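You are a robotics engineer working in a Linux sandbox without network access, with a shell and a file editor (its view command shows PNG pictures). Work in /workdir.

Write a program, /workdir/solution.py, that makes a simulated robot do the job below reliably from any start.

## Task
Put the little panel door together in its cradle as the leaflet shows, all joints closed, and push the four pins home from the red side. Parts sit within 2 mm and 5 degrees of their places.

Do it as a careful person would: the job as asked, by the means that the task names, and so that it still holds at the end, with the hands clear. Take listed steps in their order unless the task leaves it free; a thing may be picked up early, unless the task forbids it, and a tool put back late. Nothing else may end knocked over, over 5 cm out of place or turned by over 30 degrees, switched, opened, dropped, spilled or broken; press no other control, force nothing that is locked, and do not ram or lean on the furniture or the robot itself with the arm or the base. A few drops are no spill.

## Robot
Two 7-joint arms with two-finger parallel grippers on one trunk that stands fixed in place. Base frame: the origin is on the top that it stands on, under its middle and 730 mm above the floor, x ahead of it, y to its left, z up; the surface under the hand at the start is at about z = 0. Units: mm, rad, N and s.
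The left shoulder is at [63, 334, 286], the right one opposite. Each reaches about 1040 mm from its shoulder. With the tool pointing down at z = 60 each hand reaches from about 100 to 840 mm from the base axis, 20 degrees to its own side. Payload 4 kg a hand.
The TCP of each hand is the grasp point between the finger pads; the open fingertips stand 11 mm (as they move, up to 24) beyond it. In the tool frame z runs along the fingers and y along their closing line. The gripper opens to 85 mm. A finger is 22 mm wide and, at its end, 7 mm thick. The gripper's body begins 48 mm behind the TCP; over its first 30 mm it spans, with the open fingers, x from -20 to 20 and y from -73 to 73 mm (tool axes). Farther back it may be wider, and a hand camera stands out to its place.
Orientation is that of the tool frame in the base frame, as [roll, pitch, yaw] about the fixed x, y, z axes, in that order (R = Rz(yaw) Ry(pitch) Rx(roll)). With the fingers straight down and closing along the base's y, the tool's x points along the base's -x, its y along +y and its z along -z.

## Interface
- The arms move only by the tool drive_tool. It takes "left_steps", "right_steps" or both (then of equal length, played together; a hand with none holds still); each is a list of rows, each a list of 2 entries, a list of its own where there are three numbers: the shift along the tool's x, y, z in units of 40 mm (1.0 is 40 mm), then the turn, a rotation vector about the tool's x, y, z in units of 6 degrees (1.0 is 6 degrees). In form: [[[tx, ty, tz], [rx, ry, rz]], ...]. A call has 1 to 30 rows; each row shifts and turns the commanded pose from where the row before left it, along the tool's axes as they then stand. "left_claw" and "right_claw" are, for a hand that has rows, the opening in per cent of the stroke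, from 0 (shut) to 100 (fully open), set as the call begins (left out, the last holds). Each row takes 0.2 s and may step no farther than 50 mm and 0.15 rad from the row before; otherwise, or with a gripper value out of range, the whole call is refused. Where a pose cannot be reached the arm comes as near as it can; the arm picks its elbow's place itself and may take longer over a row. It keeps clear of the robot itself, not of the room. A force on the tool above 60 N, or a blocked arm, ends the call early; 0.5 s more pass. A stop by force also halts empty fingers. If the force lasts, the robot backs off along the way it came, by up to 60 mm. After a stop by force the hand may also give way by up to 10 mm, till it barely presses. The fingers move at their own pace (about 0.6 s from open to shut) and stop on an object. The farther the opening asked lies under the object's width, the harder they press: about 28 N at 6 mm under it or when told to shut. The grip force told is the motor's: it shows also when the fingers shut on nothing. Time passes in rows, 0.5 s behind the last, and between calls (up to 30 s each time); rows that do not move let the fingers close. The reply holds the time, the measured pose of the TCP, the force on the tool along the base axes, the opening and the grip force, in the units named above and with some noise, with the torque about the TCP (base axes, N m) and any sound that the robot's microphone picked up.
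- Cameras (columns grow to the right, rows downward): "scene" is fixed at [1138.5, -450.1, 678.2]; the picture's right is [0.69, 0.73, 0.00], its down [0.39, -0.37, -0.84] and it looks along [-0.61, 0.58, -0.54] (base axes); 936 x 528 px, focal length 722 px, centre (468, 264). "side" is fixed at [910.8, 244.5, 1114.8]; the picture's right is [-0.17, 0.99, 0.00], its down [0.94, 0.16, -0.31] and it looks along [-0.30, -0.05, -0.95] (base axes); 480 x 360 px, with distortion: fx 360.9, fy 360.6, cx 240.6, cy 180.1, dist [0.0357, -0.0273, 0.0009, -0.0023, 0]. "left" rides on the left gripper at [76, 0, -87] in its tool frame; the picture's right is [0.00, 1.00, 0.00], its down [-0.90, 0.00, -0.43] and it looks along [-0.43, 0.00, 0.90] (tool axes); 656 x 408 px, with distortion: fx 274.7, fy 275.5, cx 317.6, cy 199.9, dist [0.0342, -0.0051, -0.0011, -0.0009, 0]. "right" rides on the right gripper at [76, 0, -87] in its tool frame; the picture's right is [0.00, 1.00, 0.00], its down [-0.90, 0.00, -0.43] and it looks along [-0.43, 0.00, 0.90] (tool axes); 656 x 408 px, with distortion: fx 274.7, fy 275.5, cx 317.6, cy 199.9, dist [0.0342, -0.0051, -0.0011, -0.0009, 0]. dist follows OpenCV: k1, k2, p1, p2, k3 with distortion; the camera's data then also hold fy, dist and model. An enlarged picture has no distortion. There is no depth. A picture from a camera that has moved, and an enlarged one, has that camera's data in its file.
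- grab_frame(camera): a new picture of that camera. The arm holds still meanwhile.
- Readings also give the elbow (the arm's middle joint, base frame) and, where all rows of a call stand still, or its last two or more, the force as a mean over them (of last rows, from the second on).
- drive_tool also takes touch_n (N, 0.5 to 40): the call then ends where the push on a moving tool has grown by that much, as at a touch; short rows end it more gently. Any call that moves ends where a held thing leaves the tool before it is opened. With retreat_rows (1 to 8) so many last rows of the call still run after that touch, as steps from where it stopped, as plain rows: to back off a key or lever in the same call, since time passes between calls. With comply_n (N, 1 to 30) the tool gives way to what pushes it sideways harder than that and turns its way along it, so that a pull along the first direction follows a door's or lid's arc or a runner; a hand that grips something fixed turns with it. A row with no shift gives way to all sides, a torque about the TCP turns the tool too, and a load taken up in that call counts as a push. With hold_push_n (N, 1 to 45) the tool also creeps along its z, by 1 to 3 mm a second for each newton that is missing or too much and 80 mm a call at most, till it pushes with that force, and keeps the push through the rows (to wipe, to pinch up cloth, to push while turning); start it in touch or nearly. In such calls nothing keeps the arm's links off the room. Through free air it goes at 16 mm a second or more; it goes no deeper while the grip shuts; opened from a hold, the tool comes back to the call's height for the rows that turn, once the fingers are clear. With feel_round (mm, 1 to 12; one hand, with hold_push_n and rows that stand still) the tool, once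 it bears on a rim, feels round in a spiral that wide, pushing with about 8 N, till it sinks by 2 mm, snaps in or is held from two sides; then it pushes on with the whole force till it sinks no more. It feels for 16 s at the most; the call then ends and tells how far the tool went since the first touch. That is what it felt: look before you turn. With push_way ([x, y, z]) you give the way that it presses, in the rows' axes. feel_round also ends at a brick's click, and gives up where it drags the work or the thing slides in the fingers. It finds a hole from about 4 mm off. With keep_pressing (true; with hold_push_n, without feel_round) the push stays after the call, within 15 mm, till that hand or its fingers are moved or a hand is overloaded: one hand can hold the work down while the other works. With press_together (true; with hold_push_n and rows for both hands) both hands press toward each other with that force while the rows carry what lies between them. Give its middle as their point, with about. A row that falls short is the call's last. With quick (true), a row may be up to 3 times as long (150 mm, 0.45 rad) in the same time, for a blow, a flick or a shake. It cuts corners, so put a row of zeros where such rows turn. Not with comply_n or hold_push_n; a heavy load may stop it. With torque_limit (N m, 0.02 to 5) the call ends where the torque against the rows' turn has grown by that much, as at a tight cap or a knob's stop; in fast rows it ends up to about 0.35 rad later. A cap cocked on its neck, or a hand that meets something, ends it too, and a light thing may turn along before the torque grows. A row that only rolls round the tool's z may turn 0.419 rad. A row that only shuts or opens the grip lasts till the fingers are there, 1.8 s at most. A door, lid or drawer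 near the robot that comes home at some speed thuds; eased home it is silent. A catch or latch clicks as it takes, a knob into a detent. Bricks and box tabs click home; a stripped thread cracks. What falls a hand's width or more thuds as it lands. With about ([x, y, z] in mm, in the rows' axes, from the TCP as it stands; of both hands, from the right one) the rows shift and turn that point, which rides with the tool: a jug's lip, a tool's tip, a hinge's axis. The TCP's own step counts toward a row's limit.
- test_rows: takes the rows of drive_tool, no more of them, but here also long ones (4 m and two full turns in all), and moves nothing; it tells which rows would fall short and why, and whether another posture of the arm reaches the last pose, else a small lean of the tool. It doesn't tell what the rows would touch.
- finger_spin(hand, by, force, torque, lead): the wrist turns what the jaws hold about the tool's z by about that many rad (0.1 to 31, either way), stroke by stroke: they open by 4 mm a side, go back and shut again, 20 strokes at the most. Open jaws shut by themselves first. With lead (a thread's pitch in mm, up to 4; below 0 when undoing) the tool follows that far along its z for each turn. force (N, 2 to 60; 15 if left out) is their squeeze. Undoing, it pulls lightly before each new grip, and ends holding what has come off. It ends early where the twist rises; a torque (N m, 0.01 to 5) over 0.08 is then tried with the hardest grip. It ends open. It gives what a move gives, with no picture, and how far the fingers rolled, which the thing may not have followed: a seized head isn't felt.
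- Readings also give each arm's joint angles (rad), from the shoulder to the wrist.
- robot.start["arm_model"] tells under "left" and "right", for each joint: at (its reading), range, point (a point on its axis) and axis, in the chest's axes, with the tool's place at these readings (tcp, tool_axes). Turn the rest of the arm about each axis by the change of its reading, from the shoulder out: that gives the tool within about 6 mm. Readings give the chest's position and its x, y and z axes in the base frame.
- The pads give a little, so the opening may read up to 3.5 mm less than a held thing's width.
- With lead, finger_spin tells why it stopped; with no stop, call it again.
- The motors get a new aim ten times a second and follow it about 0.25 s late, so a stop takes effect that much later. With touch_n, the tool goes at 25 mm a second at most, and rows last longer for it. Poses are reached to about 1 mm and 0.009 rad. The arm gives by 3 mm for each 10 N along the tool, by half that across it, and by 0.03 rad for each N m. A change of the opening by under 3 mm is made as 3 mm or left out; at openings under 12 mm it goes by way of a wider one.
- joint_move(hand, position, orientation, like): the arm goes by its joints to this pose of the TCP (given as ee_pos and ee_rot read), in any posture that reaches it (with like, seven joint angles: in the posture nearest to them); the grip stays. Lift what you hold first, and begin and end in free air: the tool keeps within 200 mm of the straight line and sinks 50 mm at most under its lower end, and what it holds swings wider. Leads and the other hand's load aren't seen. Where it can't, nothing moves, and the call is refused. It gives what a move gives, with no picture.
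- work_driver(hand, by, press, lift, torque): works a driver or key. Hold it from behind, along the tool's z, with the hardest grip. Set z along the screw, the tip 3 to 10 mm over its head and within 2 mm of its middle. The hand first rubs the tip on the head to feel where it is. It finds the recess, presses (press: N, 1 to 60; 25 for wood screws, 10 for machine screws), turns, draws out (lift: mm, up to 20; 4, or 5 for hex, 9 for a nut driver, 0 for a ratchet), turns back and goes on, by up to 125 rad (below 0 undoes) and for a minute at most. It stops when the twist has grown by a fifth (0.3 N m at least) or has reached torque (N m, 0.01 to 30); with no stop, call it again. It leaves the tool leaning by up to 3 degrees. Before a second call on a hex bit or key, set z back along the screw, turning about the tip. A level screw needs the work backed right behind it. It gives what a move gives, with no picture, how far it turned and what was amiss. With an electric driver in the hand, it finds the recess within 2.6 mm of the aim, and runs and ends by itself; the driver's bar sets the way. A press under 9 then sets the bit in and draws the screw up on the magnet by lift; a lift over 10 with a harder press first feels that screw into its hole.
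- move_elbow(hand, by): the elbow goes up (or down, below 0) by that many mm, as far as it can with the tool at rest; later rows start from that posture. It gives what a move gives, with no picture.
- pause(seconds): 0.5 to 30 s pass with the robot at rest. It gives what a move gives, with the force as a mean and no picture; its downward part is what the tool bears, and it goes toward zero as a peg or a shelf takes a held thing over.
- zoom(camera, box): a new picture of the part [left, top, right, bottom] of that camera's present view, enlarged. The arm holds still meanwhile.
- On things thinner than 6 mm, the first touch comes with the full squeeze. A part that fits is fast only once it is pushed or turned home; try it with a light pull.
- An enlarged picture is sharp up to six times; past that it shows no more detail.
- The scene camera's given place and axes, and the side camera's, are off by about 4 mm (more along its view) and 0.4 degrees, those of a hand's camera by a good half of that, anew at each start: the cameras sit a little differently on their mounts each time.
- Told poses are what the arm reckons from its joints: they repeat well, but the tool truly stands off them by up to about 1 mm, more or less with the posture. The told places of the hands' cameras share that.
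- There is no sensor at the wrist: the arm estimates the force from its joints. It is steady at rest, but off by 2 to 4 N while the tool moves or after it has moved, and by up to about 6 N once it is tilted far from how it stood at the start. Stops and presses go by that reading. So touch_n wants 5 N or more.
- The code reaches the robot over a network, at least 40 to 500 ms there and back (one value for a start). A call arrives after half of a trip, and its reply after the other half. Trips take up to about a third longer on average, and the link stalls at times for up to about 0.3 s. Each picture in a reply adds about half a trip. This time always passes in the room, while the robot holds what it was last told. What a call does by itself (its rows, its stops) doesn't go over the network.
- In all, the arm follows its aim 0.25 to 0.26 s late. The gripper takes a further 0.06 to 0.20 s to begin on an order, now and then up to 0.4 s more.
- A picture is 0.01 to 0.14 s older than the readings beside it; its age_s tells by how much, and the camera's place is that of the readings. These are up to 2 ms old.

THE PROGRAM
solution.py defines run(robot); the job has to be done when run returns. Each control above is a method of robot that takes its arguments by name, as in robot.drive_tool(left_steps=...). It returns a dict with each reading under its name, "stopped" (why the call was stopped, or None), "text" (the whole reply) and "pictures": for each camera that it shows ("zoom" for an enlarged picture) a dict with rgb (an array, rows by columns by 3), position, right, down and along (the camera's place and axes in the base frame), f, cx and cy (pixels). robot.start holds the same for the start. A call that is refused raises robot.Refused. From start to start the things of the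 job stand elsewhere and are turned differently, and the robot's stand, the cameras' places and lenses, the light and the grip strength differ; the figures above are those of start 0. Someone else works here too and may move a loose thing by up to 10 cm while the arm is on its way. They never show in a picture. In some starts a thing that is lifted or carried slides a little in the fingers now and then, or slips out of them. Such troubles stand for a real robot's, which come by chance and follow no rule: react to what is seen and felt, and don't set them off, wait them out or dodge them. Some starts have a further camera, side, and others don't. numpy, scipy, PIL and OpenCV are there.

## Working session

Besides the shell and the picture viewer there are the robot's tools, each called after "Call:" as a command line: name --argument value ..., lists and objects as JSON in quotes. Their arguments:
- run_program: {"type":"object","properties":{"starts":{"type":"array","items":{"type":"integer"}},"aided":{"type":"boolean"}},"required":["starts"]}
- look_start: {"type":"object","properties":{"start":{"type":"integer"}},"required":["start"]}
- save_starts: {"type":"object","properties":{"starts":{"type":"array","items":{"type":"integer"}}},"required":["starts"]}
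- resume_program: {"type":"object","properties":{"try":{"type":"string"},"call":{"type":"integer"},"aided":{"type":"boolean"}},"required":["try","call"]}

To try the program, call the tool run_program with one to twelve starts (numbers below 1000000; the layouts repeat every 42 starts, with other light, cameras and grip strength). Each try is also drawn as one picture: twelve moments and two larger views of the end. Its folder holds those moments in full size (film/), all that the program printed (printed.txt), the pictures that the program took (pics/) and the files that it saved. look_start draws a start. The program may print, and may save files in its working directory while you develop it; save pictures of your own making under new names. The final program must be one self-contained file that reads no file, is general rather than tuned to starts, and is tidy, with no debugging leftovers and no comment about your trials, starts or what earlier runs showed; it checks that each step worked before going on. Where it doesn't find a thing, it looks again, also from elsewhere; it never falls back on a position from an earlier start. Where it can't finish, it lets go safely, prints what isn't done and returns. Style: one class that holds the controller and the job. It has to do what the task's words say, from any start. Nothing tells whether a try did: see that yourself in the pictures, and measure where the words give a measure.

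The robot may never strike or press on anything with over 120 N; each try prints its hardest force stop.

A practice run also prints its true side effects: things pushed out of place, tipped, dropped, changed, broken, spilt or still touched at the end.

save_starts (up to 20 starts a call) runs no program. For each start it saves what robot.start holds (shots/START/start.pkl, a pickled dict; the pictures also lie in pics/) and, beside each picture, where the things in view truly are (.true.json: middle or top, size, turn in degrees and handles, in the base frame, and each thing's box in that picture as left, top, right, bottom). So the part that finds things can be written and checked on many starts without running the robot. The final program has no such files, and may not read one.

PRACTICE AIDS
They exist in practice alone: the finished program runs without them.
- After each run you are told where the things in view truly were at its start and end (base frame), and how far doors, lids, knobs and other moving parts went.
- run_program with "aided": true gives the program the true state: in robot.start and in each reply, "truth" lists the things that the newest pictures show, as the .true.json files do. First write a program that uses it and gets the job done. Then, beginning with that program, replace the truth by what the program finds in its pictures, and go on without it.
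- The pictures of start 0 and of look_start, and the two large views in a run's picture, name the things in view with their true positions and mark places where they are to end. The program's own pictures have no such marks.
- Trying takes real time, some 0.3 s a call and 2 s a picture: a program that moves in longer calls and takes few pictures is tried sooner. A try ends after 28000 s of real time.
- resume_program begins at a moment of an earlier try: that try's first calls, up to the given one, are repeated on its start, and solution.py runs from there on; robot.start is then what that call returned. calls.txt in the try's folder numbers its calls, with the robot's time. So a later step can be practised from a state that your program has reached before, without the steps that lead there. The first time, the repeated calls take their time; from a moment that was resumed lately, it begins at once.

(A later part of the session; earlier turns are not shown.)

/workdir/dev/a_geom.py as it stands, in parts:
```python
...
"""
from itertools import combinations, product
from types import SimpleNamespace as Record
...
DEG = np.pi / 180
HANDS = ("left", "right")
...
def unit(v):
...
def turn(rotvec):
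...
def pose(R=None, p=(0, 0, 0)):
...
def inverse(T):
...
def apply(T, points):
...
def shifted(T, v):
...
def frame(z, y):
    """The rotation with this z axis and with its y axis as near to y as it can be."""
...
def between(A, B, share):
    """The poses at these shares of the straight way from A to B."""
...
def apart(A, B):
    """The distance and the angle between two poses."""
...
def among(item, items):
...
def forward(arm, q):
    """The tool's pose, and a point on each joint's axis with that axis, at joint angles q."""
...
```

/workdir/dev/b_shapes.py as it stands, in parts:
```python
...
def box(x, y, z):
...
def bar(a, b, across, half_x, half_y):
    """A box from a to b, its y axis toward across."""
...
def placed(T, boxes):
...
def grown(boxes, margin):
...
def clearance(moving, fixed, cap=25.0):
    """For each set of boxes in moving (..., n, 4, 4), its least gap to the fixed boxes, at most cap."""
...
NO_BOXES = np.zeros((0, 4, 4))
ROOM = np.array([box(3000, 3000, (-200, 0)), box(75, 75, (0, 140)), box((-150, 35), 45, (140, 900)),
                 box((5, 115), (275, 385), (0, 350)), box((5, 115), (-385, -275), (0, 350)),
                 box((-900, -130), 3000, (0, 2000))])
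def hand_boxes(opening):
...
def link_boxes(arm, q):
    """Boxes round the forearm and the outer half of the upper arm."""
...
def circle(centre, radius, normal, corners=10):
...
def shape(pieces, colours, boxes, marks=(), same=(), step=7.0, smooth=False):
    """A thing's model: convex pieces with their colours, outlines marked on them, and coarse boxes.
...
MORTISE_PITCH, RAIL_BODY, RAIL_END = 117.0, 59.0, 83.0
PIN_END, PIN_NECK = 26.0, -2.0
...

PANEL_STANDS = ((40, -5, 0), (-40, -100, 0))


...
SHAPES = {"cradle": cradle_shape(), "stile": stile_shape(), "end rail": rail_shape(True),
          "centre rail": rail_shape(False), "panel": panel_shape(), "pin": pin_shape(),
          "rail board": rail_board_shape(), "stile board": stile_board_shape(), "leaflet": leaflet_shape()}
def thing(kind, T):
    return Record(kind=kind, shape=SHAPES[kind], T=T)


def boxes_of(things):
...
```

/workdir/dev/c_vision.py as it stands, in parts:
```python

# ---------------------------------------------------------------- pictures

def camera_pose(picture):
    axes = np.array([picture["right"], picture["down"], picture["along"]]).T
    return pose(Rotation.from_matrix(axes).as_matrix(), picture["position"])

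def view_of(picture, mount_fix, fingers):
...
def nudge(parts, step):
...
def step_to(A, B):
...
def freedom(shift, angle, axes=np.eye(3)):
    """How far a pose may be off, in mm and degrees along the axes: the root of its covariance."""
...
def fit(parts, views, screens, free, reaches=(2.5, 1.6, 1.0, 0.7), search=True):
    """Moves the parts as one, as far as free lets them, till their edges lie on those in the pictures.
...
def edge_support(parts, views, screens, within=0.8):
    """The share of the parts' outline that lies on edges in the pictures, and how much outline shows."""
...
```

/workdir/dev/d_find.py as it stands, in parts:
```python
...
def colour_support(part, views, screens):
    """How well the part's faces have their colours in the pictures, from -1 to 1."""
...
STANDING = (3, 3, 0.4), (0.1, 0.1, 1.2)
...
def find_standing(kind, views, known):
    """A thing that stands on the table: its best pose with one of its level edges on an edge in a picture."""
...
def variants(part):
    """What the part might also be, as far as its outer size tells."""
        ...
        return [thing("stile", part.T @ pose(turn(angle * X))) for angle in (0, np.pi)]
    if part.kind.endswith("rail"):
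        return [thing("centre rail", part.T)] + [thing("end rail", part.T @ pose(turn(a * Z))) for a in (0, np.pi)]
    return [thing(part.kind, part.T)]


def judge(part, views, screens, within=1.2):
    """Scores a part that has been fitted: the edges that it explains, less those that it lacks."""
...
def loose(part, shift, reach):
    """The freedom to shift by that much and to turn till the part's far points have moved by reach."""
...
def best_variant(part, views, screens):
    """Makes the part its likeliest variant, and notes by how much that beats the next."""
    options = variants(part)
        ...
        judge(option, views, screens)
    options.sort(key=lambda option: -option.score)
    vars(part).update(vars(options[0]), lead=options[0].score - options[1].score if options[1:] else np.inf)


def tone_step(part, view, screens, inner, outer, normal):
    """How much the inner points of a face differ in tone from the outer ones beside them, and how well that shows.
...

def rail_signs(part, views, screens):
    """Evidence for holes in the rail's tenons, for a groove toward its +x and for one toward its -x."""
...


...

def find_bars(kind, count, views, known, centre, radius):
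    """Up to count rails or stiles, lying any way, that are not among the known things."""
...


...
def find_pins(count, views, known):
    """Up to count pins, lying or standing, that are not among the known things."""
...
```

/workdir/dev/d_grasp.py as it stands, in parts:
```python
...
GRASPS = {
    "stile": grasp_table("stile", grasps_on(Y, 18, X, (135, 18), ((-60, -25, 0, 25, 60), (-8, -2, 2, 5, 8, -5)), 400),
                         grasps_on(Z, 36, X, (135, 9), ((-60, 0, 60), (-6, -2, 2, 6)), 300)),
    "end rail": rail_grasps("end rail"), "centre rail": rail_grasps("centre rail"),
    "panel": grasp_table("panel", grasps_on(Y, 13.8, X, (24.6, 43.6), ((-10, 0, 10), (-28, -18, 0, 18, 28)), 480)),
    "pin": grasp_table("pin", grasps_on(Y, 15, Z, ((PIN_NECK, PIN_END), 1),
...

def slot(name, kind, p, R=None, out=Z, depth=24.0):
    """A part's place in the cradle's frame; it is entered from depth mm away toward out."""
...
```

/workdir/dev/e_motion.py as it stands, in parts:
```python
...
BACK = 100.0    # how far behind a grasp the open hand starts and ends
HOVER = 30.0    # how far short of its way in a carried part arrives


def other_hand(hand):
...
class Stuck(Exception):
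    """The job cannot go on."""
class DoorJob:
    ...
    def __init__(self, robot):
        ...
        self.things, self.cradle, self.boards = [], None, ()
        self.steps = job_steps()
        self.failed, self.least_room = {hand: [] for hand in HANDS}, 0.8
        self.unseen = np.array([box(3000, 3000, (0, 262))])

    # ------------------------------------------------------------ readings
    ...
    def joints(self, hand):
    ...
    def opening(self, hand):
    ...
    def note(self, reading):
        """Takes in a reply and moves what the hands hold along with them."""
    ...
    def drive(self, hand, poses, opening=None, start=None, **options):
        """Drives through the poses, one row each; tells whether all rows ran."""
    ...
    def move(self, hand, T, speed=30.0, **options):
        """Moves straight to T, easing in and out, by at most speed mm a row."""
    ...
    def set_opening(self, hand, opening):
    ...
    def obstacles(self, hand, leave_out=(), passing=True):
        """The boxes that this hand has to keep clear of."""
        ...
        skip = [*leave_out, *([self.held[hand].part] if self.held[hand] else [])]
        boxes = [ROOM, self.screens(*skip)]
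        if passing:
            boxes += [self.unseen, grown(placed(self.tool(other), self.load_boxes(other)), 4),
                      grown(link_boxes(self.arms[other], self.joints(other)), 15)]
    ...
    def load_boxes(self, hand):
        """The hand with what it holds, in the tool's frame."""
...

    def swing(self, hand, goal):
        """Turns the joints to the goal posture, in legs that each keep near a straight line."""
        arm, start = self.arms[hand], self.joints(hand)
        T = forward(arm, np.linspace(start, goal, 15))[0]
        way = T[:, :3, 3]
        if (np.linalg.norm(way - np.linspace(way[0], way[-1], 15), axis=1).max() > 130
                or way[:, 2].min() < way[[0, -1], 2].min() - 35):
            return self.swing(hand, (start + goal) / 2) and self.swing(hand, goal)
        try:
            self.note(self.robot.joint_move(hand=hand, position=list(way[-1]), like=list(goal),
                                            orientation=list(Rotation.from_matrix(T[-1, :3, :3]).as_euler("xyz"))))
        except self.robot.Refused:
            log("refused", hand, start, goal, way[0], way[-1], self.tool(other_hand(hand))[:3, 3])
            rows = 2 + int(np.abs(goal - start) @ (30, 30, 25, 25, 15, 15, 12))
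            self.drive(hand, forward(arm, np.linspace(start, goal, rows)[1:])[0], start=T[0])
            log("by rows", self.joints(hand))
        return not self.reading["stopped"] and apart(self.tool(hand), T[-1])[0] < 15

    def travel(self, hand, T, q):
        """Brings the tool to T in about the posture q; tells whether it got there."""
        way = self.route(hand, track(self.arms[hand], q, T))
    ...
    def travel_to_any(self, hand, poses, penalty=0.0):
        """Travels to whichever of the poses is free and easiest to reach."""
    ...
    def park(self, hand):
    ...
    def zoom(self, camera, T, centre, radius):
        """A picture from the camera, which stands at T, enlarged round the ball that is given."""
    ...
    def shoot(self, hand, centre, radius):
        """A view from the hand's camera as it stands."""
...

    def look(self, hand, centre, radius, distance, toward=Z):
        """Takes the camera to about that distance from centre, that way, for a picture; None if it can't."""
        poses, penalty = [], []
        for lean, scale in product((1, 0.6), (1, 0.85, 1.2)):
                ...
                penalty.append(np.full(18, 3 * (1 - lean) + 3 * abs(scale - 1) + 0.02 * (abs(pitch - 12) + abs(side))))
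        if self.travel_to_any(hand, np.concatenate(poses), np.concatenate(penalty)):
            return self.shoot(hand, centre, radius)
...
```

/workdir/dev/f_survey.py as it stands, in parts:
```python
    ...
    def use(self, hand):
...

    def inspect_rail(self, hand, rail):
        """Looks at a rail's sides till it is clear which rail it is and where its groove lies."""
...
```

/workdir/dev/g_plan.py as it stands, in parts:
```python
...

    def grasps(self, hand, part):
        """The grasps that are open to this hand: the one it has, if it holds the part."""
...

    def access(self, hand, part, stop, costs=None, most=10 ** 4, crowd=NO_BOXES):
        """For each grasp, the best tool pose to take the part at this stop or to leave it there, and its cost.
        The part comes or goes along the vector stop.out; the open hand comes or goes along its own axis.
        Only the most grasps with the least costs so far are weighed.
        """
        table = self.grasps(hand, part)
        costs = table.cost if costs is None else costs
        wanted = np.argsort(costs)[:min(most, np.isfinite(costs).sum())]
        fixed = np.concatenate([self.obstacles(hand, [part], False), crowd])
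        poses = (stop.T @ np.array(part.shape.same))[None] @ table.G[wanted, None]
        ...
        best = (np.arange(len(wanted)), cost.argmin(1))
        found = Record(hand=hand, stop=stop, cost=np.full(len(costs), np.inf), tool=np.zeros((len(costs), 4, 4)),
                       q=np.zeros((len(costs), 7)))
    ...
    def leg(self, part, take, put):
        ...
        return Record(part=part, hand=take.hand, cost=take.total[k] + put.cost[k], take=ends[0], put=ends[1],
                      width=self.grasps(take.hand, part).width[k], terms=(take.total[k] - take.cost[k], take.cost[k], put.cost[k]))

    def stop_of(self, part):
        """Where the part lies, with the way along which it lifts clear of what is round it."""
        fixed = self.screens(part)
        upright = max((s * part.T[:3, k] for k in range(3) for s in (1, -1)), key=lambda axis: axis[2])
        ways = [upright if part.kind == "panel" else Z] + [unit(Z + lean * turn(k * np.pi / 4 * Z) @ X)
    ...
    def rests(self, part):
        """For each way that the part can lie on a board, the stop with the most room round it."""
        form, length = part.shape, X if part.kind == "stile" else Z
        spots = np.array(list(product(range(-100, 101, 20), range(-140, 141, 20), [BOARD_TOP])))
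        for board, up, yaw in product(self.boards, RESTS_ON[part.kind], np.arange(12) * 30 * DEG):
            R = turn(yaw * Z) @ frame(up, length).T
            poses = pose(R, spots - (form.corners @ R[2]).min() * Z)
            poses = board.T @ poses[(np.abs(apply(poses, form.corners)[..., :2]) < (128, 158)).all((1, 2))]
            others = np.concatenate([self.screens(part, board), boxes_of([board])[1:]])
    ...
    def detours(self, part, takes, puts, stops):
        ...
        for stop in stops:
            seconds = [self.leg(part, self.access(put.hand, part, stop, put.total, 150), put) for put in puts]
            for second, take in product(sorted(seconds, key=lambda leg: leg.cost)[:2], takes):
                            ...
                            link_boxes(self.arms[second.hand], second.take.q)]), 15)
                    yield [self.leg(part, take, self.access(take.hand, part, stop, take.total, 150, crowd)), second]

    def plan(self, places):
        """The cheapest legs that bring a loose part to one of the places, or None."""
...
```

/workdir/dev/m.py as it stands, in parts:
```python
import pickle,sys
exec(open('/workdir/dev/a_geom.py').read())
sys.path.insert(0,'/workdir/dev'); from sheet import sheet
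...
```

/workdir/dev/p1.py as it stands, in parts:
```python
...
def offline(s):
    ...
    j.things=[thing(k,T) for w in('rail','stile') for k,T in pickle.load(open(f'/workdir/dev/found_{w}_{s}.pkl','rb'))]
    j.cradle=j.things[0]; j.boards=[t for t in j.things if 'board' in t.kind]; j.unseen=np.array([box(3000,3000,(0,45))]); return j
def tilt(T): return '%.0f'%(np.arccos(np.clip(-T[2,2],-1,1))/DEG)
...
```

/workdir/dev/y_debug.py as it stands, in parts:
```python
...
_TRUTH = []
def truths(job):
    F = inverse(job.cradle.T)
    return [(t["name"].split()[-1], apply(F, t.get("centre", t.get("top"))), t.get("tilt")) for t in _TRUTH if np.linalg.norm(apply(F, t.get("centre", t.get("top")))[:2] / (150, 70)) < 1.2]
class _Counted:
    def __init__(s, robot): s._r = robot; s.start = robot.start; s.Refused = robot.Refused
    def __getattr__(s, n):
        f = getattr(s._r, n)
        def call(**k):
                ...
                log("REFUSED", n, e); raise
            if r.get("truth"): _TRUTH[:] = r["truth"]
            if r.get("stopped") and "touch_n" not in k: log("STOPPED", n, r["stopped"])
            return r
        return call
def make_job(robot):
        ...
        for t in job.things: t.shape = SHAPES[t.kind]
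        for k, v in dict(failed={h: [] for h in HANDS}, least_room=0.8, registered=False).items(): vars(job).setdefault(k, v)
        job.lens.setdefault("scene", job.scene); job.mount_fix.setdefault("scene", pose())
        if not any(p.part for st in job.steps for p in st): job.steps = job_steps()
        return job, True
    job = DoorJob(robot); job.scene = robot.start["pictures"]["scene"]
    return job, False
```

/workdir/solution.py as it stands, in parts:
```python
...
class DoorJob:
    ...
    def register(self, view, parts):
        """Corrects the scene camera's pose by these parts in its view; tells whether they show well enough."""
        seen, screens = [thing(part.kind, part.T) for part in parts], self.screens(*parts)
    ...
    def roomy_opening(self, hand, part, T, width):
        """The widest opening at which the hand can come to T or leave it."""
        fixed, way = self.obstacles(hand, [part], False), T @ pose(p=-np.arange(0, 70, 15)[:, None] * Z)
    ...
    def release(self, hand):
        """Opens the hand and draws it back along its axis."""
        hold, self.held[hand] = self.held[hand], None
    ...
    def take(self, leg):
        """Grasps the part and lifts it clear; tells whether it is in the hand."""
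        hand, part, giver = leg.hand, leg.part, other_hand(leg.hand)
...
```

```bash
cd /workdir && python3 - <<'E'
p='/workdir/dev/c_vision.py'; s=open(p).read()
s+='''

def refit(parts, views, screens, freedoms, enough=0.68):
    """Fits the parts with ever more freedom till the pictures bear them out; returns how far they do."""
    best, seen = 0.0, parts
    for free in freedoms:
        tried = [thing(part.kind, part.T) for part in parts]
        fit(tried, views, screens, free)
        share = edge_support(tried, views, screens)[0]
        if share > best + 0.04:
            best, seen = share, tried
        if best > enough:
            break
    for part, other in zip(parts, seen if best > DOUBTFUL else parts):
        part.T = other.T
    return best
'''
s=s.replace('''# ---------------------------------------------------------------- pictures
''','''# ---------------------------------------------------------------- pictures

DOUBTFUL = 0.45    # with a smaller share of its outline on edges in the pictures, a thing is not there

''')
open(p,'w').write(s)

p='/workdir/dev/d_find.py'; s=open(p).read()
old=s[s.index("def rail_signs("):s.index("def find_bars(")]
new='''def groove_sign(part, views, screens, face, along):
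    """The evidence for a groove in the face with this middle, from points at these offsets along it."""
    inner = face + along + np.linspace(-1.5, 1.5, 3)[np.arange(len(along)) % 3, None] * Y
    steps = [tone_step(part, view, screens, inner, (face + along)[:, None] + (5.6 * Y, -5.6 * Y), unit(face))
             for view in views]
    return sum(sure * np.clip((step - 0.13) / 0.07, -1, 1) for step, sure in steps)


def hole_sign(part, views, screens):
    """The evidence for holes in a rail's tenons."""
    sign = 0.0
    for view, side, end in product(views, (1, -1), (1, -1)):
        hole = np.array((0, 2.8 * side, 71 * end))
        step, sure = tone_step(part, view, screens, circle(hole, 1.6, Y, 8),
                               circle(hole, 0.5, Y, 8)[:, None] + (7 * X, -7 * X), side * Y)
        sign += 0.5 * sure * np.clip((step - 0.2) / 0.1, -1, 1)
    return sign


def identify(part, views, screens):
    """The variant of a stile or rail that its grooves and holes point to, and by how much it leads."""
    if part.kind == "stile":
        along = np.r_[-100:-18:6, 20:101:6][:, None] * X
        signs = [groove_sign(part, views, screens, s * 18 * Z, along) for s in (1, -1)]
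        pattern = [(1, -1), (-1, 1)]
    else:
        signs = [groove_sign(part, views, screens, s * 18 * X, np.r_[-52:53:4][:, None] * Z) for s in (1, -1)]
        signs.append(hole_sign(part, views, screens))
        pattern = [(1, 1, -1), (1, -1, 1), (-1, 1, 1)]
    odds = np.array(pattern) @ np.tanh(np.array(signs) / 2)
    return variants(part)[odds.argmax()], np.diff(np.sort(odds))[-1]


'''
s=s.replace(old,new)
s=s.replace('''    """Makes the part its likeliest variant, and notes by how much that beats the next."""''','''    """Makes the part the variant that fits best."""''')
s=s.replace('''    options.sort(key=lambda option: -option.score)
    vars(part).update(vars(options[0]), lead=options[0].score - options[1].score if options[1:] else np.inf)
''','''    vars(part).update(vars(max(options, key=lambda option: option.score)))
''')
s=s.replace('''    if part.kind.endswith("rail"):
        return [thing("centre rail", part.T)] + [thing("end rail", part.T @ pose(turn(a * Z))) for a in (0, np.pi)]
    return [thing(part.kind, part.T)]
''','''    return [thing("centre rail", part.T)] + [thing("end rail", part.T @ pose(turn(angle * Z))) for angle in (0, np.pi)]
''')
s+='''

def find_panels(board, views, known):
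    """The panels in the board's stands that are not among the known things."""
    found, screens = [], boxes_of(known)
    for at in PANEL_STANDS:
        panel = thing("panel", board.T @ pose(p=at) @ PANEL_IN_STAND)
        if clearance(boxes_of([panel]), boxes_of([t for t in known if t.kind == "panel"])) > 0:
            fit([panel], views, screens, freedom(1, (2, 1, 1), panel.T[:3, :3]))
            judge(panel, views, screens)
            log("panel", panel.share, panel.amount, panel.colour)
            if panel.share > 0.35 and panel.amount > 30:
                found.append(panel)
    return found
'''
open(p,'w').write(s)

p='/workdir/dev/b_shapes.py'; s=open(p).read()
s=s.replace('PANEL_STANDS = ((40, -5, 0), (-40, -100, 0))\n','PANEL_STANDS, PANEL_IN_STAND = ((40, -5, 0), (-40, -100, 0)), pose(p=78.5 * Z)\n')
s=s.replace('''    return Record(kind=kind, shape=SHAPES[kind], T=T)
''','''    return Record(kind=kind, shape=SHAPES[kind], T=T, out=None)


def family(kind):
    return kind.split()[-1]
''')
open(p,'w').write(s)

p='/workdir/dev/f_survey.py'; s=open(p).read()
s=s[:s.index("    def inspect_rail(")]
s+='''    def inspect(self, hand, part, views):
        """Looks at a stile or rail till it is clear what it is and where its groove lies."""
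        length = part.T[:3, 0 if part.kind == "stile" else 2]
        sides = [s * axis for axis in part.T[:3, :3].T for s in (1, -1) if abs(axis @ length) < 0.5 and abs(axis[2]) < 0.75]
        sides.sort(key=lambda side: side @ (part.T[:3, 3] - self.arms[hand].shoulder))
        ways = [(unit(side * (1, 1, 0)) + slant * length) * (1, 1, 0) + rise * Z
                for rise, slant in ((1.1, 0), (1.4, 0.8), (1.4, -0.8)) for side in sides]
        views = list(views) if part.kind == "stile" else []
        while True:
            best, lead = identify(part, views, self.screens(part))
            log("identify", best.kind, best.T[:3, 3], best.T[:3, 2], lead, len(views))
            if lead > 1.2 and len(views) > 1 or not ways:
                break
            view = self.look(hand, part.T[:3, 3], part.shape.radius + 20, 230, ways.pop(0))
            if view:
                views.append(view)
                fit([part], views, self.screens(part), loose(part, 1.5, 1.5))
        vars(part).update(vars(best))

    def missing(self):
        """How many of each family of parts are still to be found."""
        lack = Counter(family(place.kind) for step in self.steps for place in step)
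        return lack - Counter(family(t.kind) for t in self.things)

    def forget(self, part):
        self.things = [t for t in self.things if t is not part]

    def update(self, hand, views, centre, families):
        """Forgets the loose parts that the views show to be gone, and finds missing ones of these families."""
        for part in self.loose_parts():
            seen, screens = thing(part.kind, part.T), self.screens(part)
            if refit([seen], views, screens, [loose(part, 2, 2)]) < 0.3 and edge_support([part], views, screens)[1] > 40:
                log("gone", part.kind, part.T[:3, 3])
                self.forget(part)
                families = [*families, family(part.kind)]
        before = len(self.things)
        for name in ("panel", "stile", "rail", "pin"):
            lack = self.missing()[name] * (name in families)
            if lack and name == "panel":
                self.things += find_panels(self.boards[1], views, self.things)
            elif lack and name == "pin":
                self.things += find_pins(lack, views, self.things)
            elif lack:
                self.things += find_bars("end rail" if name == "rail" else name, lack, views, self.things, centre, 450)
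        self.unknown_height = LYING
        for part in self.things[before:]:
            log("found", part.kind, part.T[:3, 3], part.share, part.amount, part.colour)
            if family(part.kind) in ("stile", "rail"):
                self.inspect(hand, part, views)

    def search(self, near, families, most=20, views=None):
        """Looks for missing parts round near and then further afield; tells whether any turned up."""
        start, end = (board.T[:3, 3] for board in self.boards)
        side = 190 * unit(np.cross(Z, end - start))
        spots = [start + along * (end - start) + across * side
                 for along, across in product(np.linspace(-0.25, 1.25, 6), (-1, 0, 1))]
        near, lack = near * (1, 1, 0), self.missing().total()
        spots = sorted((s for s in spots if np.linalg.norm(s - near) > 90), key=lambda s: np.linalg.norm(s - near))
        views = views or {hand: [] for hand in HANDS}
        for spot in [near, *spots][:most]:
            if not set(families) & set(self.missing()):
                break
            hand, self.unknown_height = self.nearer_hand(spot), UPRIGHT
            log("search", hand, spot, self.missing())
            self.use(hand)
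            views[hand] += self.looks_round(hand, spot + 15 * Z, 190, 340, 25, range(30, 360, 72 if spot is near else 120))
            keep("search", (views[hand][-9:], [(t.kind, t.T) for t in self.things], spot))
            self.update(hand, views[hand][-9:], spot, families)
        return self.missing().total() < lack

    def survey(self):
        """Finds everything that the job needs."""
        for hand in HANDS:
            self.move(hand, shifted(self.tool(hand), max(0, 340 - self.tool(hand)[2, 3]) * Z))
        marks = self.find_landmarks()
        self.things, self.cradle = list(marks.values()), marks["cradle"]
        self.boards = marks["stile board"], marks["rail board"]
        start, end = (board.T[:3, 3] for board in self.boards)
        self.beyond = np.array([bar(at + 400 * way, at + 900 * way, Z, 900, TALLEST)
                                for at, way in ((start, unit(start - end)), (end, unit(end - start)))])
        for hand, mark, board, families in (("right", self.boards[0], self.boards[0], ("stile", "pin")),
                                            ("left", self.cradle, self.boards[1], ("panel", "rail"))):
            self.unknown_height = UPRIGHT
            self.use(hand)
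            self.align_camera(hand, mark)
            views = self.looks_round(hand, board.T[:3, 3] + 15 * Z, 265, 410, 23, range(0, 360, 60))
            fit([board], views, self.screens(board), freedom(*STANDING))
            keep("board", (views, [(t.kind, t.T) for t in self.things]))
            self.update(hand, views, board.T[:3, 3], families)
            self.search(board.T[:3, 3], families, 5, {hand: views, other_hand(hand): []})

    def find_door(self, hand):
        """Finds the cradle anew, with all that stands in it."""
        door, middle = [self.cradle, *self.placed_parts()], self.cradle.T[:3, 3]
        self.move(hand, shifted(self.tool(hand), 90 * Z))
        self.unknown_height = TALLEST
        views = self.looks_round(hand, middle, 330, 520, 18, (0, 120, 240)) + [self.overview(middle, 330)]
        self.unknown_height = LYING
        found = find_standing("cradle", views, [t for t in self.things if not among(t, door)])
        log("door found", vars(found).get("T"), found.score, vars(found).get("share"))
        if found.score < 4:
            raise Stuck("cannot find the cradle again")
        nudge(door, step_to(self.cradle.T, found.T))
'''
open(p,'w').write(s)

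p='/workdir/dev/a_geom.py'; s=open(p).read()
s=s.replace("from itertools import","from collections import Counter\nfrom itertools import"); open(p,'w').write(s)

p='/workdir/dev/e_motion.py'; s=open(p).read()
s=s.replace('''HOVER = 30.0    # how far short of its way in a carried part arrives
''','''HOVER = 30.0    # how far short of its way in a carried part arrives
LYING, UPRIGHT, TALLEST = 45.0, 175.0, 265.0    # how high things may stand that have not been found
''')
s=s.replace("        self.unseen = np.array([box(3000, 3000, (0, 262))])\n","        self.unknown_height, self.beyond = TALLEST, NO_BOXES\n")
s=s.replace("boxes = [ROOM, self.screens(*skip)]","boxes = [ROOM, self.beyond, self.screens(*skip)]")
s=s.replace("boxes += [self.unseen, grown(placed(self.tool(other), self.load_boxes(other)), 4),","boxes += [[box(3000, 3000, (0, self.unknown_height))], grown(placed(self.tool(other), self.load_boxes(other)), 4),")
s=s.replace("self.failed, self.least_room = {hand: [] for hand in HANDS}, 0.8","self.failed, self.least_room = {hand: [] for hand in HANDS}, ROOMS[0]")
s=s.replace("LYING, UPRIGHT,","ROOMS = 0.8, -1.5    # the least room round the hand that a plan may leave, and as a last resort\nLYING, UPRIGHT,")
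old=s[s.index("    def swing("):s.index("    def travel(")]
new='''    def swing(self, hand, goal):
        """Turns the joints to the goal posture, in legs that each keep near a straight line."""
        arm, start = self.arms[hand], self.joints(hand)
        T = forward(arm, np.linspace(start, goal, 15))[0]
        way = T[:, :3, 3]
        if (np.linalg.norm(way - np.linspace(way[0], way[-1], 15), axis=1).max() < 130
                and way[:, 2].min() > way[[0, -1], 2].min() - 35):
            try:
                return not self.note(self.robot.joint_move(
                    hand=hand, position=list(way[-1]), like=list(goal),
                    orientation=list(Rotation.from_matrix(T[-1, :3, :3]).as_euler("xyz"))))["stopped"]
            except self.robot.Refused:
                log("refused", hand, start, goal, way[0], way[-1])
                if np.abs(goal - start).max() < 0.7:
                    rows = 2 + int(np.abs(goal - start) @ (30, 30, 25, 25, 15, 15, 12))
                    arrived = self.drive(hand, forward(arm, np.linspace(start, goal, rows)[1:])[0], start=T[0])
                    return arrived and apart(self.tool(hand), T[-1])[0] < 15
        return self.swing(hand, (start + goal) / 2) and self.swing(hand, goal)

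'''
s=s.replace(old,new)
open(p,'w').write(s)

p='/workdir/dev/g_plan.py'; s=open(p).read()
old=s[s.index("    def grasps(self"):s.index("    def access(")]
s=s.replace(old,"")
s=s.replace('''    def access(self, hand, part, stop, costs=None, most=10 ** 4, crowd=NO_BOXES):''','''    def access(self, hand, part, stop, other=None, crowd=NO_BOXES):''')
s=s.replace('''        Only the most grasps with the least costs so far are weighed.
        """
        table = self.grasps(hand, part)
        costs = table.cost if costs is None else costs
        wanted = np.argsort(costs)[:min(most, np.isfinite(costs).sum())]
''','''        Given the access at the leg's other end, only the grasps that are best there are weighed.
        """
        table = other.table if other else GRASPS[part.kind]
        costs = other.total if other else table.cost
        wanted = np.argsort(costs)[:min(150 if other else len(costs), np.isfinite(costs).sum())]
''')
s=s.replace("found = Record(hand=hand, stop=stop, cost","found = Record(hand=hand, stop=stop, table=table, cost")
s=s.replace("self.grasps(take.hand, part).width[k]","take.table.width[k]")
s=s.replace("self.access(put.hand, part, stop, put.total, 150)","self.access(put.hand, part, stop, put)").replace("self.access(take.hand, part, stop, take.total, 150, crowd)","self.access(take.hand, part, stop, take, crowd)")
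s=s.replace('''        fixed = self.screens(part)
        upright =''','''        if part.out is not None:
            return Record(T=part.T, out=part.out, place=None, aloft=False, snag=0)
        fixed = self.screens(part)
        upright =''')
s=s.replace('''        form, length = part.shape, X if part.kind == "stile" else Z
''','''        form, length = part.shape, X if part.kind == "stile" else Z
        for at in PANEL_STANDS if part.kind == "panel" else ():
            T = self.boards[1].T @ pose(p=at) @ PANEL_IN_STAND
            if clearance(placed(T, form.boxes), self.screens(part, self.boards[1])) > 0:
                yield Record(T=T, out=60 * Z, place=None, aloft=False)
''')
old=s[s.index("    def plan(self"):]
new='''    def present_hold(self, hand):
        """The access to a part that the hand holds already."""
        hold, free = self.held[hand], np.zeros(1)
        return Record(hand=hand, stop=Record(T=hold.part.T, aloft=False, snag=0), cost=free, total=free,
                      tool=self.tool(hand)[None], q=self.joints(hand)[None],
                      table=Record(G=inverse(hold.in_tool)[None], width=np.array([hold.width]), cost=free))

    def plan(self, places):
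        """The cheapest legs that bring a part to one of the places, or None."""
        def cost(legs):
            return sum(leg.cost + 2 for leg in legs) + 3 * legs[0].take.snag

        stops = [self.stop_at(place) for place in places]
        for self.least_room in ROOMS:
            takes = [(self.held[hand].part, [self.present_hold(hand)]) for hand in HANDS if self.held[hand]]
            takes = takes or [(part, [self.access(hand, part, self.stop_of(part)) for hand in HANDS])
                              for part in self.loose_parts() if any(place.kind == part.kind for place in places)]
            plans = [[self.leg(part, take, self.access(take.hand, part, stop, take))] for part, options in takes
                     for take, stop in product(options, stops) if stop.place.kind == part.kind]
            for ways, limit in ((self.rests, 11), (self.meetings, 30)):
                for part, options in takes:
                    options = [take for take in options if np.isfinite(take.cost).any()]
                    if options and min(map(cost, plans), default=np.inf) > limit:
                        puts = [self.access(hand, part, stop) for hand, stop in product(HANDS, stops)
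                                if stop.place.kind == part.kind]
                        plans += self.detours(part, options, puts, ways(part))
            if np.isfinite(min(map(cost, plans), default=np.inf)):
                return min(plans, key=cost)
        return None

    def plan_aside(self, part, takes):
        """The cheapest leg that lays the part on a board, as a list of one, or None."""
        legs = [self.leg(part, take, self.access(take.hand, part, stop, take))
                for take, stop in product(takes, self.rests(part))]
        return sorted((leg for leg in legs if np.isfinite(leg.cost)), key=lambda leg: leg.cost)[:1]
'''
s=s.replace(old,new)
s=s.replace("min(150 if other else len(costs), np.isfinite(costs).sum())","min(150 if other and not stop.place else len(costs), np.isfinite(costs).sum())")
open(p,'w').write(s)
E
cat > dev/h_job.py <<'E'

    # ------------------------------------------------------------ measuring a part

    def overview(self, centre, radius):
        """A view from the scene camera, enlarged round the ball that is given."""
        robot = [placed(self.tool(hand), hand_boxes(self.opening(hand))) for hand in HANDS]
        robot += [link_boxes(self.arms[hand], self.joints(hand)) for hand in HANDS]
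        picture = self.zoom("scene", camera_pose(self.lens["scene"]), centre, radius)
        return view_of(picture, self.mount_fix["scene"], np.concatenate(robot))

    def register(self, view, parts):
        """Corrects the scene camera's pose by these parts in its view; tells whether they show well enough."""
        seen, screens = [thing(part.kind, part.T) for part in parts], self.screens(*parts)
        for shift, angle in ((2, 0.15),) if self.registered else ((9, 0.4), (3, 0.4)):
            fit(seen, [view], screens, freedom(shift, angle))
        share, amount = edge_support(seen, [view], screens)
        log("  scene", step_to(parts[0].T, seen[0].T), share, amount)
        view.T = parts[0].T @ inverse(seen[0].T) @ view.T
        if share < 0.55 or amount < 60:
            return False
        self.mount_fix["scene"], self.registered = inverse(view.told) @ view.T, True
        return True

    def sight(self, hand, part, place, freedoms):
        """Measures the door, and a part at or near its place in it; returns the views, or None if the door is not there."""
        door = [self.cradle, *self.placed_parts()]
        middle, radius = part.T[:3, 3], part.shape.radius + 45
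        views = [self.shoot(hand, middle, radius)]
        dbg = self.cradle.T
        share = refit(door, views, self.screens(*door), [freedom((s, s, 0.7), (0.1, 0.1, s / 5)) for s in (1.5, 7)], 0.6)
        log("  door", step_to(dbg, self.cradle.T), edge_support(door, views, self.screens(*door)))
        if share < DOUBTFUL:
            picture("own", views[0], self.things)
            return None
        far = self.overview((middle + self.stop_at(place).T[:3, 3]) / 2, radius + 50)
        views += [far] * self.register(far, door)
        if door[1:]:
            fit(door[1:], views, self.screens(*door[1:]),
                freedom((0.4, 0.3, 0.15), (0.4, 0.05, 0.1), self.cradle.T[:3, :3]), search=False)
        dbg = part.T
        keep("sight", (views, part.kind, part.T, [(t.kind, t.T) for t in self.things if t is not part], self.tool(hand), freedoms))
        part.share = refit([part], views, self.screens(part), freedoms)
        log("  part", step_to(dbg, part.T), [edge_support([part], [v], self.screens(part)) for v in views])
        picture("own", views[0], self.things), picture("far", far, self.things)
        if self.held[hand]:
            self.held[hand].in_tool = inverse(self.tool(hand)) @ part.T
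        return views

    def slides(self, hand, *sizes):
        """Freedoms of a part between the hand's pads, each by so many mm and degrees."""
        return [freedom((size, 0.4, size), (0.4, size, 0.4), self.tool(hand)[:3, :3]) for size in sizes]

    def nearest_as(self, part, T):
        """The pose that stands for T by the part's symmetry and is nearest to the part's own."""
        if part.kind == "pin":
            return pose(turn(np.cross(part.T[:3, 2], T[:3, 2])) @ part.T[:3, :3], T[:3, 3])
        return min((T @ same for same in part.shape.same), key=lambda option: apart(option, part.T)[1])

    def misfit(self, part, place, short=0.0):
        """How far the part's ends lie, at the most, from where they belong that far short of its place."""
        stop = self.stop_at(place)
        T = self.nearest_as(part, shifted(stop.T, short * unit(stop.out)))
        size = np.abs(part.shape.corners).max(0)
        ends = np.array([-1, 1])[:, None] * size * (size == size.max())
        off = apply(part.T, ends) - apply(T, ends)
        along = off @ unit(stop.out)
        return max(np.abs(along).max(), 0.4 * np.linalg.norm(off - along[:, None] * unit(stop.out), axis=1).max())

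    # ------------------------------------------------------------ taking and leaving

    def settle(self, hand, T):
        """Takes out what the joints' friction has left of a move to T."""
        for _ in range(3):
            distance, angle = apart(self.tool(hand), T)
            if distance > 0.35 or angle > 0.003:
                self.move(hand, between(self.tool(hand), T, 0.8 if distance < 1.5 else 1), 10)

    def advance(self, hand, T, pace, force):
        """Goes toward T at pace mm a row till the push has grown by force, and eases off; returns the distance left."""
        distance, angle = apart(self.tool(hand), T)
        rows = int(np.ceil(max(distance / pace, angle / 0.05, 1)))
        finished = self.drive(hand, between(self.tool(hand), T, np.arange(1, rows + 1) / rows), touch_n=force)
        left = apart(self.tool(hand), T)[0]
        log("    advance", finished, left, self.force(hand), self.opening(hand))
        if finished and left > 2:
            self.drive(hand, between(T, self.tool(hand), [0.3, 0.6, 0.9]), start=T)
        return left

    def roomy_opening(self, hand, part, T, width):
        """The widest opening at which the hand can come to T or leave it."""
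        fixed, way = self.obstacles(hand, [part], False), T @ pose(p=-np.arange(0, 70, 15)[:, None] * Z)
        openings = width + np.arange(7, 24, 2)
        gaps = np.array([clearance(placed(way, hand_boxes(opening)), fixed).min() for opening in openings])
        return openings[gaps >= min(gaps[0] - 0.3, 3)].max()

    def holding(self, hand):
        return bool(self.held[hand]) and abs(self.opening(hand) - self.held[hand].width) < 3.5

    def release(self, hand):
        """Opens the hand and draws it back along its axis."""
        hold, self.held[hand] = self.held[hand], None
        self.set_opening(hand, self.roomy_opening(hand, hold.part, self.tool(hand), max(hold.width, self.opening(hand))))
        self.move(hand, self.tool(hand) @ pose(p=-BACK * Z), 20)

    def look_again(self, hand, part):
        """Measures the part from the open hand behind it; tells whether it still lies about where it did."""
        views, screens = [self.shoot(hand, part.T[:3, 3], part.shape.radius + 25)], self.screens(part)
        dbg = part.T
        keep("hover", (views, part.kind, part.T, screens))
        angle = min(1 / DEG / part.shape.radius, 3)
        share = refit([part], views, screens, [freedom((s, s, 0.7), (angle, angle, s * angle)) for s in (2, 5)], 0.65)
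        log("hover", part.kind, step_to(dbg, part.T), share, edge_support([part], views, screens)[1], colour_support(part, views, screens))
        picture("hover", views[0], self.things)
        if share > (0.35 if self.doubted else 0.58):
            return True
        self.doubted = True
        self.forget(part)
        return False

    def take(self, leg):
        """Grasps the part and lifts it clear; tells whether it is in the hand."""
        hand, part, giver = leg.hand, leg.part, other_hand(leg.hand)
        grasp = inverse(leg.take.T) @ leg.take.tool
        if not leg.take.aloft:
            self.use(hand)
        if not self.travel(hand, leg.take.tool @ pose(p=-BACK * Z), leg.take.q):
            return False
        self.set_opening(hand, leg.width + 45)
        if not self.look_again(hand, part):
            return False
        T = self.nearest_as(part, part.T) @ inverse(self.nearest_as(part, leg.take.T)) @ leg.take.tool
        self.set_opening(hand, self.roomy_opening(hand, part, T, leg.width))
        self.move(hand, T @ pose(p=-45 * Z), 20)
        self.settle(hand, T @ pose(p=-45 * Z))
        if self.advance(hand, T, 4, 10) < 4:
            self.set_opening(hand, 0)
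        log("closed", step_to(T, self.tool(hand)), self.opening(hand), self.force(hand))
        in_tool = inverse(self.tool(hand)) @ part.T
        in_tool[1, 3] = (inverse(T) @ part.T)[1, 3]
        self.held[hand] = Record(part=part, in_tool=in_tool, width=leg.width)
        if not self.holding(hand):
            T = part.T
            self.release(hand)
            part.T = T
            return False
        if leg.take.aloft:
            self.release(giver)
            self.park(giver)
        part.out, self.doubted = None, False
        self.move(hand, shifted(self.tool(hand), leg.take.out), 12)
        return self.holding(hand)

    def tool_for(self, hand, T):
        """The tool's pose that holds its part at T."""
        return self.nearest_as(self.held[hand].part, T) @ inverse(self.held[hand].in_tool)

    def set_down(self, leg):
        """Lays the part on a board, feeling for it."""
        hand, part = leg.hand, leg.part
        refit([part], [self.shoot(hand, part.T[:3, 3], part.shape.radius + 25)], self.screens(part), self.slides(hand, 3, 10))
        self.held[hand].in_tool = inverse(self.tool(hand)) @ part.T
        T = self.tool_for(hand, leg.put.T)
        self.move(hand, shifted(T, leg.put.out - 15 * Z))
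        if self.advance(hand, shifted(T, 6 * Z), 4, 8) < 3:
            self.advance(hand, shifted(T, -4 * Z), 1, 6)
        if not self.holding(hand):
            return False
        self.release(hand)
        part.T = shifted(self.nearest_as(part, leg.put.T), (part.T - leg.put.T)[:3, 3] * (1, 1, 0))
        return True

    # ------------------------------------------------------------ fitting

    def line_up(self, hand, place, short, offset=0 * X):
        """The tool's pose that holds its part that far short of the place."""
        stop = self.stop_at(place)
        return self.tool_for(hand, shifted(stop.T, short * unit(stop.out) + self.cradle.T[:3, :3] @ offset))

    def check_hold(self, hand, place):
        """Measures the door and the part in the hand; tells whether the part can go in as it is held."""
        part = self.held[hand].part
        views = self.sight(hand, part, place, self.slides(hand, 4, 12))
        if not views:
            self.find_door(hand)
            return False
        if family(part.kind) == "rail":
            best, lead = identify(part, views, self.screens(part))
            log("  identity", best.kind, apart(best.T, part.T)[1], lead)
            if lead > 1.2 and (best.kind != part.kind or part.kind == "end rail" and apart(best.T, part.T)[1] > 1):
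                vars(part).update(vars(best))
                self.held[hand].in_tool = inverse(self.tool(hand)) @ part.T
                return False
        room = clearance(placed(self.line_up(hand, place, 0), hand_boxes(self.opening(hand) + 5)),
                         self.obstacles(hand, passing=False))
        log("  room", room)
        return part.share > 0.35 and room > -2.5

    def push_home(self, hand, place, offset):
        """One try at pushing the held part into its place; tells whether it is there."""
        part = self.held[hand].part
        self.settle(hand, self.line_up(hand, place, place.depth + 4, offset))
        for short, pace, checked in ((place.depth - 10, 1.2, place.yields), (6, 4, False), (-place.beyond, 1, True)):
            left = self.advance(hand, self.line_up(hand, place, short, offset * (short > 6)), pace, place.force)
            if not self.holding(hand) or left > 3 and short > 6:
                return False
            if checked:
                seen = self.sight(hand, part, place, self.slides(hand, 1.5, 5))
                log("  misfit", short, self.misfit(part, place, max(short, 0)))
                if not seen or self.misfit(part, place, max(short, 0)) > (4 if short > 0 else 2.2):
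                    return False
        return True

    def seated(self, hand, place):
        """Checks from the open hand that the place's part sits home; else takes it for a loose one again."""
        part = place.part
        if not self.sight(hand, part, place, [loose(part, 1.5, 1), loose(part, 6, 4)]):
            self.find_door(hand)
            return True
        log("RESULT", place.name, part.share, self.misfit(part, place), truths(self))
        if part.share > 0.35 and self.misfit(part, place) < 1.8:
            if place is not self.steps[0][0]:
                part.T = self.stop_at(place).T
            return True
        part.out, place.part = self.stop_at(place).out, None
        return False

    def insert(self, leg):
        """Lines the part up with its place and pushes it home, feeling to either side where it does not go in."""
        hand, part, place = leg.hand, leg.part, leg.put.place
        if not self.check_hold(hand, place):
            return False
        for aside in (0, 0, 1.1, -1.1, 2.2, -2.2):
            self.advance(hand, self.line_up(hand, place, place.depth + 4), 5, 10)
            if not (self.holding(hand) and self.sight(hand, part, place, self.slides(hand, 1.2, 5))):
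                break
            if self.push_home(hand, place, aside * np.cross(place.out, X)):
                self.release(hand)
                part.T, place.part = self.stop_at(place).T, part
                return self.seated(hand, place)
            log("RETRY", place.name)
            spy(self, place.name)
            if not self.holding(hand):
                break
            self.withdraw(hand, place, 10)
        if self.holding(hand):
            self.withdraw(hand, place, HOVER)
        return False

    def withdraw(self, hand, place, clear):
        """Draws the held part straight out till it is that far clear of its way in."""
        stop = self.stop_at(place)
        out = unit(stop.out)
        way = place.depth + clear - (self.held[hand].part.T - stop.T)[:3, 3] @ out
        self.move(hand, shifted(self.tool(hand), max(way, 0) * out), 5)

    # ------------------------------------------------------------ the job

    def carry_out(self, leg):
        """Does one leg; tells whether it went as planned."""
        hand, put = leg.hand, leg.put
        if not (self.held[hand] or self.take(leg)):
            return False
        if not (self.travel(hand, shifted(put.tool, put.out), put.q) and self.holding(hand)):
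            return False
        return put.aloft or (self.insert(leg) if put.place else self.set_down(leg))

    def recover(self, leg):
        """After a leg that went wrong: finds the part again if it has moved or slipped out of the hand."""
        for hand in HANDS:
            if self.held[hand] and not self.holding(hand):
                log("SLIPPED", leg.part.kind, leg.part.T[:3, 3], self.opening(hand), self.reading["text"][-300:])
                self.release(hand)
                self.forget(leg.part)
        if among(leg.part, self.things):
            self.failed[leg.hand] += [leg.put.tool if self.held[leg.hand] else leg.take.tool]
        else:
            self.search(leg.part.T[:3, 3], [family(leg.part.kind)])

    def fill(self, step):
        """Fills the places of one step."""
        for _ in range(6 + 4 * len(step)):
            places = [place for place in step if not place.part]
            if not places:
                return
            legs = self.plan(places) or self.make_room(places)
            log("PLAN", places[0].name, [(l.hand, l.put.place and l.put.place.name, np.array(l.terms), l.width, l.take.tool[:3, 2], l.put.tool[:3, 2]) for l in legs], self.least_room, self.reading["time"])
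            failed = next((leg for leg in legs if not self.carry_out(leg)), None)
            if failed:
                log("FAILED", failed.part.kind)
                self.recover(failed)
            checkpoint(self, places[0].name)
        raise Stuck("the " + places[0].name + " does not go in")

    def make_room(self, places):
        """Where no plan is open: puts down what is held, finds what is missing, or moves a part to a freer spot."""
        for hand in HANDS:
            if self.held[hand]:
                return self.plan_aside(self.held[hand].part, [self.present_hold(hand)])
        name = family(places[0].kind)
        if self.search(self.boards[name in ("rail", "panel")].T[:3, 3], [name]):
            return []
        for part in sorted(self.loose_parts(), key=lambda part: family(part.kind) != name):
            legs = self.plan_aside(part, [self.access(hand, part, self.stop_of(part)) for hand in HANDS])
            if legs and part.kind != "panel":
                return legs
        raise Stuck("there is no way to get the " + places[0].name + " to its place")

    def check_pins(self):
        """Looks at each pin once more; tells whether all sit home."""
        for place in (place for step in self.steps for place in step if place.kind == "pin"):
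            at, axes = place.part.T[:3, 3], self.cradle.T[:3, :3]
            for hand in sorted(HANDS, key=lambda hand: hand != self.nearer_hand(self.cradle.T[:3, 3])):
                self.use(hand)
                if self.face(hand, at, 230, axes @ (0.6 * np.sign(place.T[0, 3]), -0.45, 1)):
                    self.seated(hand, place)
                    break
        return all(place.part for step in self.steps for place in step)

    def assemble(self):
        for _ in range(3):
            for step in self.steps:
                self.fill(step)
            if self.check_pins():
                return
        raise Stuck("the pins do not stay home")

    def finish(self):
        """Puts down what the hands still hold and takes them clear."""
        for hand in HANDS:
            if self.holding(hand):
                for leg in self.plan_aside(self.held[hand].part, [self.present_hold(hand)]):
                    self.carry_out(leg)
            if self.held[hand]:
                self.advance(hand, shifted(self.tool(hand), -self.tool(hand)[2, 3] * Z), 5, 6)
                self.release(hand)
        for hand in HANDS:
            self.park(hand)

    def run(self):
        try:
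            if not self.things:
                self.survey()
                checkpoint(self, "survey")
            self.assemble()
            print("The door is assembled and pinned.")
        except (Stuck, self.robot.Refused) as trouble:
            print(f"Stopped: {trouble}. Not done:",
                  ", ".join(place.name for step in self.steps for place in step if not place.part))
        self.finish()
E
python3 - <<'E'
p='/workdir/dev/d_grasp.py'; s=open(p).read()
old=s[s.index("def slot("):]
new='''def slot(name, kind, p, R=None, out=Z, depth=24.0, force=12.0, beyond=7.0, yields=False):
    """A part's place in the cradle's frame.

    It is entered from depth mm away toward out, and pushed for up to beyond mm past home or up to that
    force. Where something yields to a miss, the force does not tell of one.
    """
    return Record(name=name, kind=kind, T=pose(R, p), out=out, depth=depth, force=force, beyond=beyond,
                  yields=yields, part=None)


def job_steps():
    """The leaflet's steps, each with the places that it fills."""
    sides = ((-1, "first"), (1, "second"))
    return [[slot("bottom stile", "stile", (0, 0, 58))],
            [slot("centre rail", "centre rail", (0, 0, 135))]
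            + [slot(f"{name} end rail", "end rail", (s * MORTISE_PITCH, 0, 135), turn(np.pi * (s > 0) * Z))
               for s, name in sides],
            [slot(f"{name} panel", "panel", (s * MORTISE_PITCH / 2, 0, 134.8), depth=126) for s, name in sides],
            [slot("top stile", "stile", (0, 0, 212), turn(np.pi * X), yields=True)],
            *([slot(f"{name} {level} pin", "pin", (s * MORTISE_PITCH, -9 + PIN_NECK, z), frame(-Y, Z), -Y,
                    force=7, beyond=beyond, yields=True) for s, name in sides]
              for level, z, beyond in (("lower", 64, 2.5), ("upper", 206, 3.5)))]
'''
s=s.replace(old,new); open(p,'w').write(s)
p='/workdir/dev/e_motion.py'; s=open(p).read()
s=s.replace('''    def look(self, hand, centre, radius, distance, toward=Z):
        """Takes the camera to about that distance from centre, that way, for a picture; None if it can't."""
''','''    def face(self, hand, centre, distance, toward):
        """Takes the camera to about that distance from centre, that way; tells whether it could."""
''')
old=s[s.index("        if self.travel_to_any(hand, np.concatenate(poses)"):]
s=s.replace(old,'''        return self.travel_to_any(hand, np.concatenate(poses), np.concatenate(penalty))

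    def look(self, hand, centre, radius, distance, toward=Z):
        return self.shoot(hand, centre, radius) if self.face(hand, centre, distance, toward) else None

''')
s=s.replace("        self.steps = job_steps()\n","        self.steps, self.doubted = job_steps(), False\n")
open(p,'w').write(s)
p='/workdir/dev/y_debug.py'; s=open(p).read()
old=s[s.index("        for k, v in dict(failed"):s.index("        return job, True")]
s=s.replace(old,"")
s=s.replace("""            if r.get("truth"): _TRUTH[:] = r["truth"]
""","""            if r.get("truth"):
                _TRUTH[:] = r["truth"]; _watch()
""")
s=s.replace("class _Counted:",'''_JOB, _TOLD = [], set()
def _watch():
    job = _JOB[0]
    if not job.things or not job.placed_parts() and job.missing(): return
    for t in _TRUTH:
        fam, c = family(t["name"]), np.array(t.get("centre", t.get("top")))
        if fam in ("stile", "rail", "pin", "panel", "cradle"):
            d = min([np.linalg.norm((o.T[:3, 3] - c) * (1, 1, fam != "cradle")) for o in job.things if family(o.kind) == fam] + [999])
            if d > 7 and (fam, *c) not in _TOLD:
                _TOLD.add((fam, *c)); log("TRUTH-OFF", t["name"], c, t.get("yaw"), t.get("tilt"), d)
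class _Counted:''')
s=s.replace("        return job, True","        _JOB.append(job)\n        return job, True").replace("    return job, False","    _JOB.append(job)\n    return job, False")
old=s[s.index("def truths("):s.index("_JOB, _TOLD")]
s=s.replace(old,'''def truths(job):
    rows = [(family(t["name"]), np.array(t.get("centre", t.get("top")), float), t.get("tilt"), t.get("yaw")) for t in _TRUTH]
    c = [r for r in rows if r[0] == "cradle"]
    if not c: return ""
    F = inverse(pose(job.cradle.T[:3, :3], c[0][1] - 32 * Z))
    return " ".join("%s%s/%s" % (n[:2], np.round(apply(F, p)).astype(int).tolist(), t) for n, p, t, _ in rows if n != "cradle" and np.linalg.norm(apply(F, p)[:2] / (150, 70)) < 1.2).replace(", ", ",")
''')
open(p,'w').write(s)
E
cat > dev/z_run.py <<'E'
def run(robot):
    job, resumed = make_job(robot)
    job.run()
    job.look("left", job.cradle.T[:3, 3] + 120 * Z, 200, 400); log("END", job.reading["time"], truths(job)); job.park("left"); spy(job, "end")
E
sed -i 's/j.unseen=np.array(\[box(3000,3000,(0,45))\])/j.unknown_height=45/' dev/p1.py
./build.sh && python3 -m pyflakes solution.py 2>/dev/null | head; timeout 500 python3 dev/p1.py 3
```

```text
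import 1.5s {'stile': 534, 'end rail': 1042, 'centre rail': 521, 'panel': 104, 'pin': 712}
start 3
   bottom stile | l [1.8 0.0 2.8] w18 0 0  0s
   centre rail | l [0.9 1.0 1.8] w36 52 45  0s
   second end rail | l [1.4 2.2 1.3] w36 61 30  0s
   first end rail | l [2.4 3.0 1.3] w36 45 45  0s
   first panel | l [0.0 0.0 0.0] w13 0 0  0s
   second panel | l [0.0 0.0 0.0] w13 0 0  0s
   top stile | r [0.1 0.2 0.7] w18 15 15  0s
   second lower pin | l [1.0 1.0 1.8] w15 11 33  1s
   first lower pin | r [1.0 1.5 1.9] w15 13 33  0s
   first upper pin | r [0.3 0.6 0.3] w15 1 90  0s
   second upper pin | r [6.0 2.1 0.8] w52 2 0  | l [0.3 0.6 0.5] w15 0 30  1s
```

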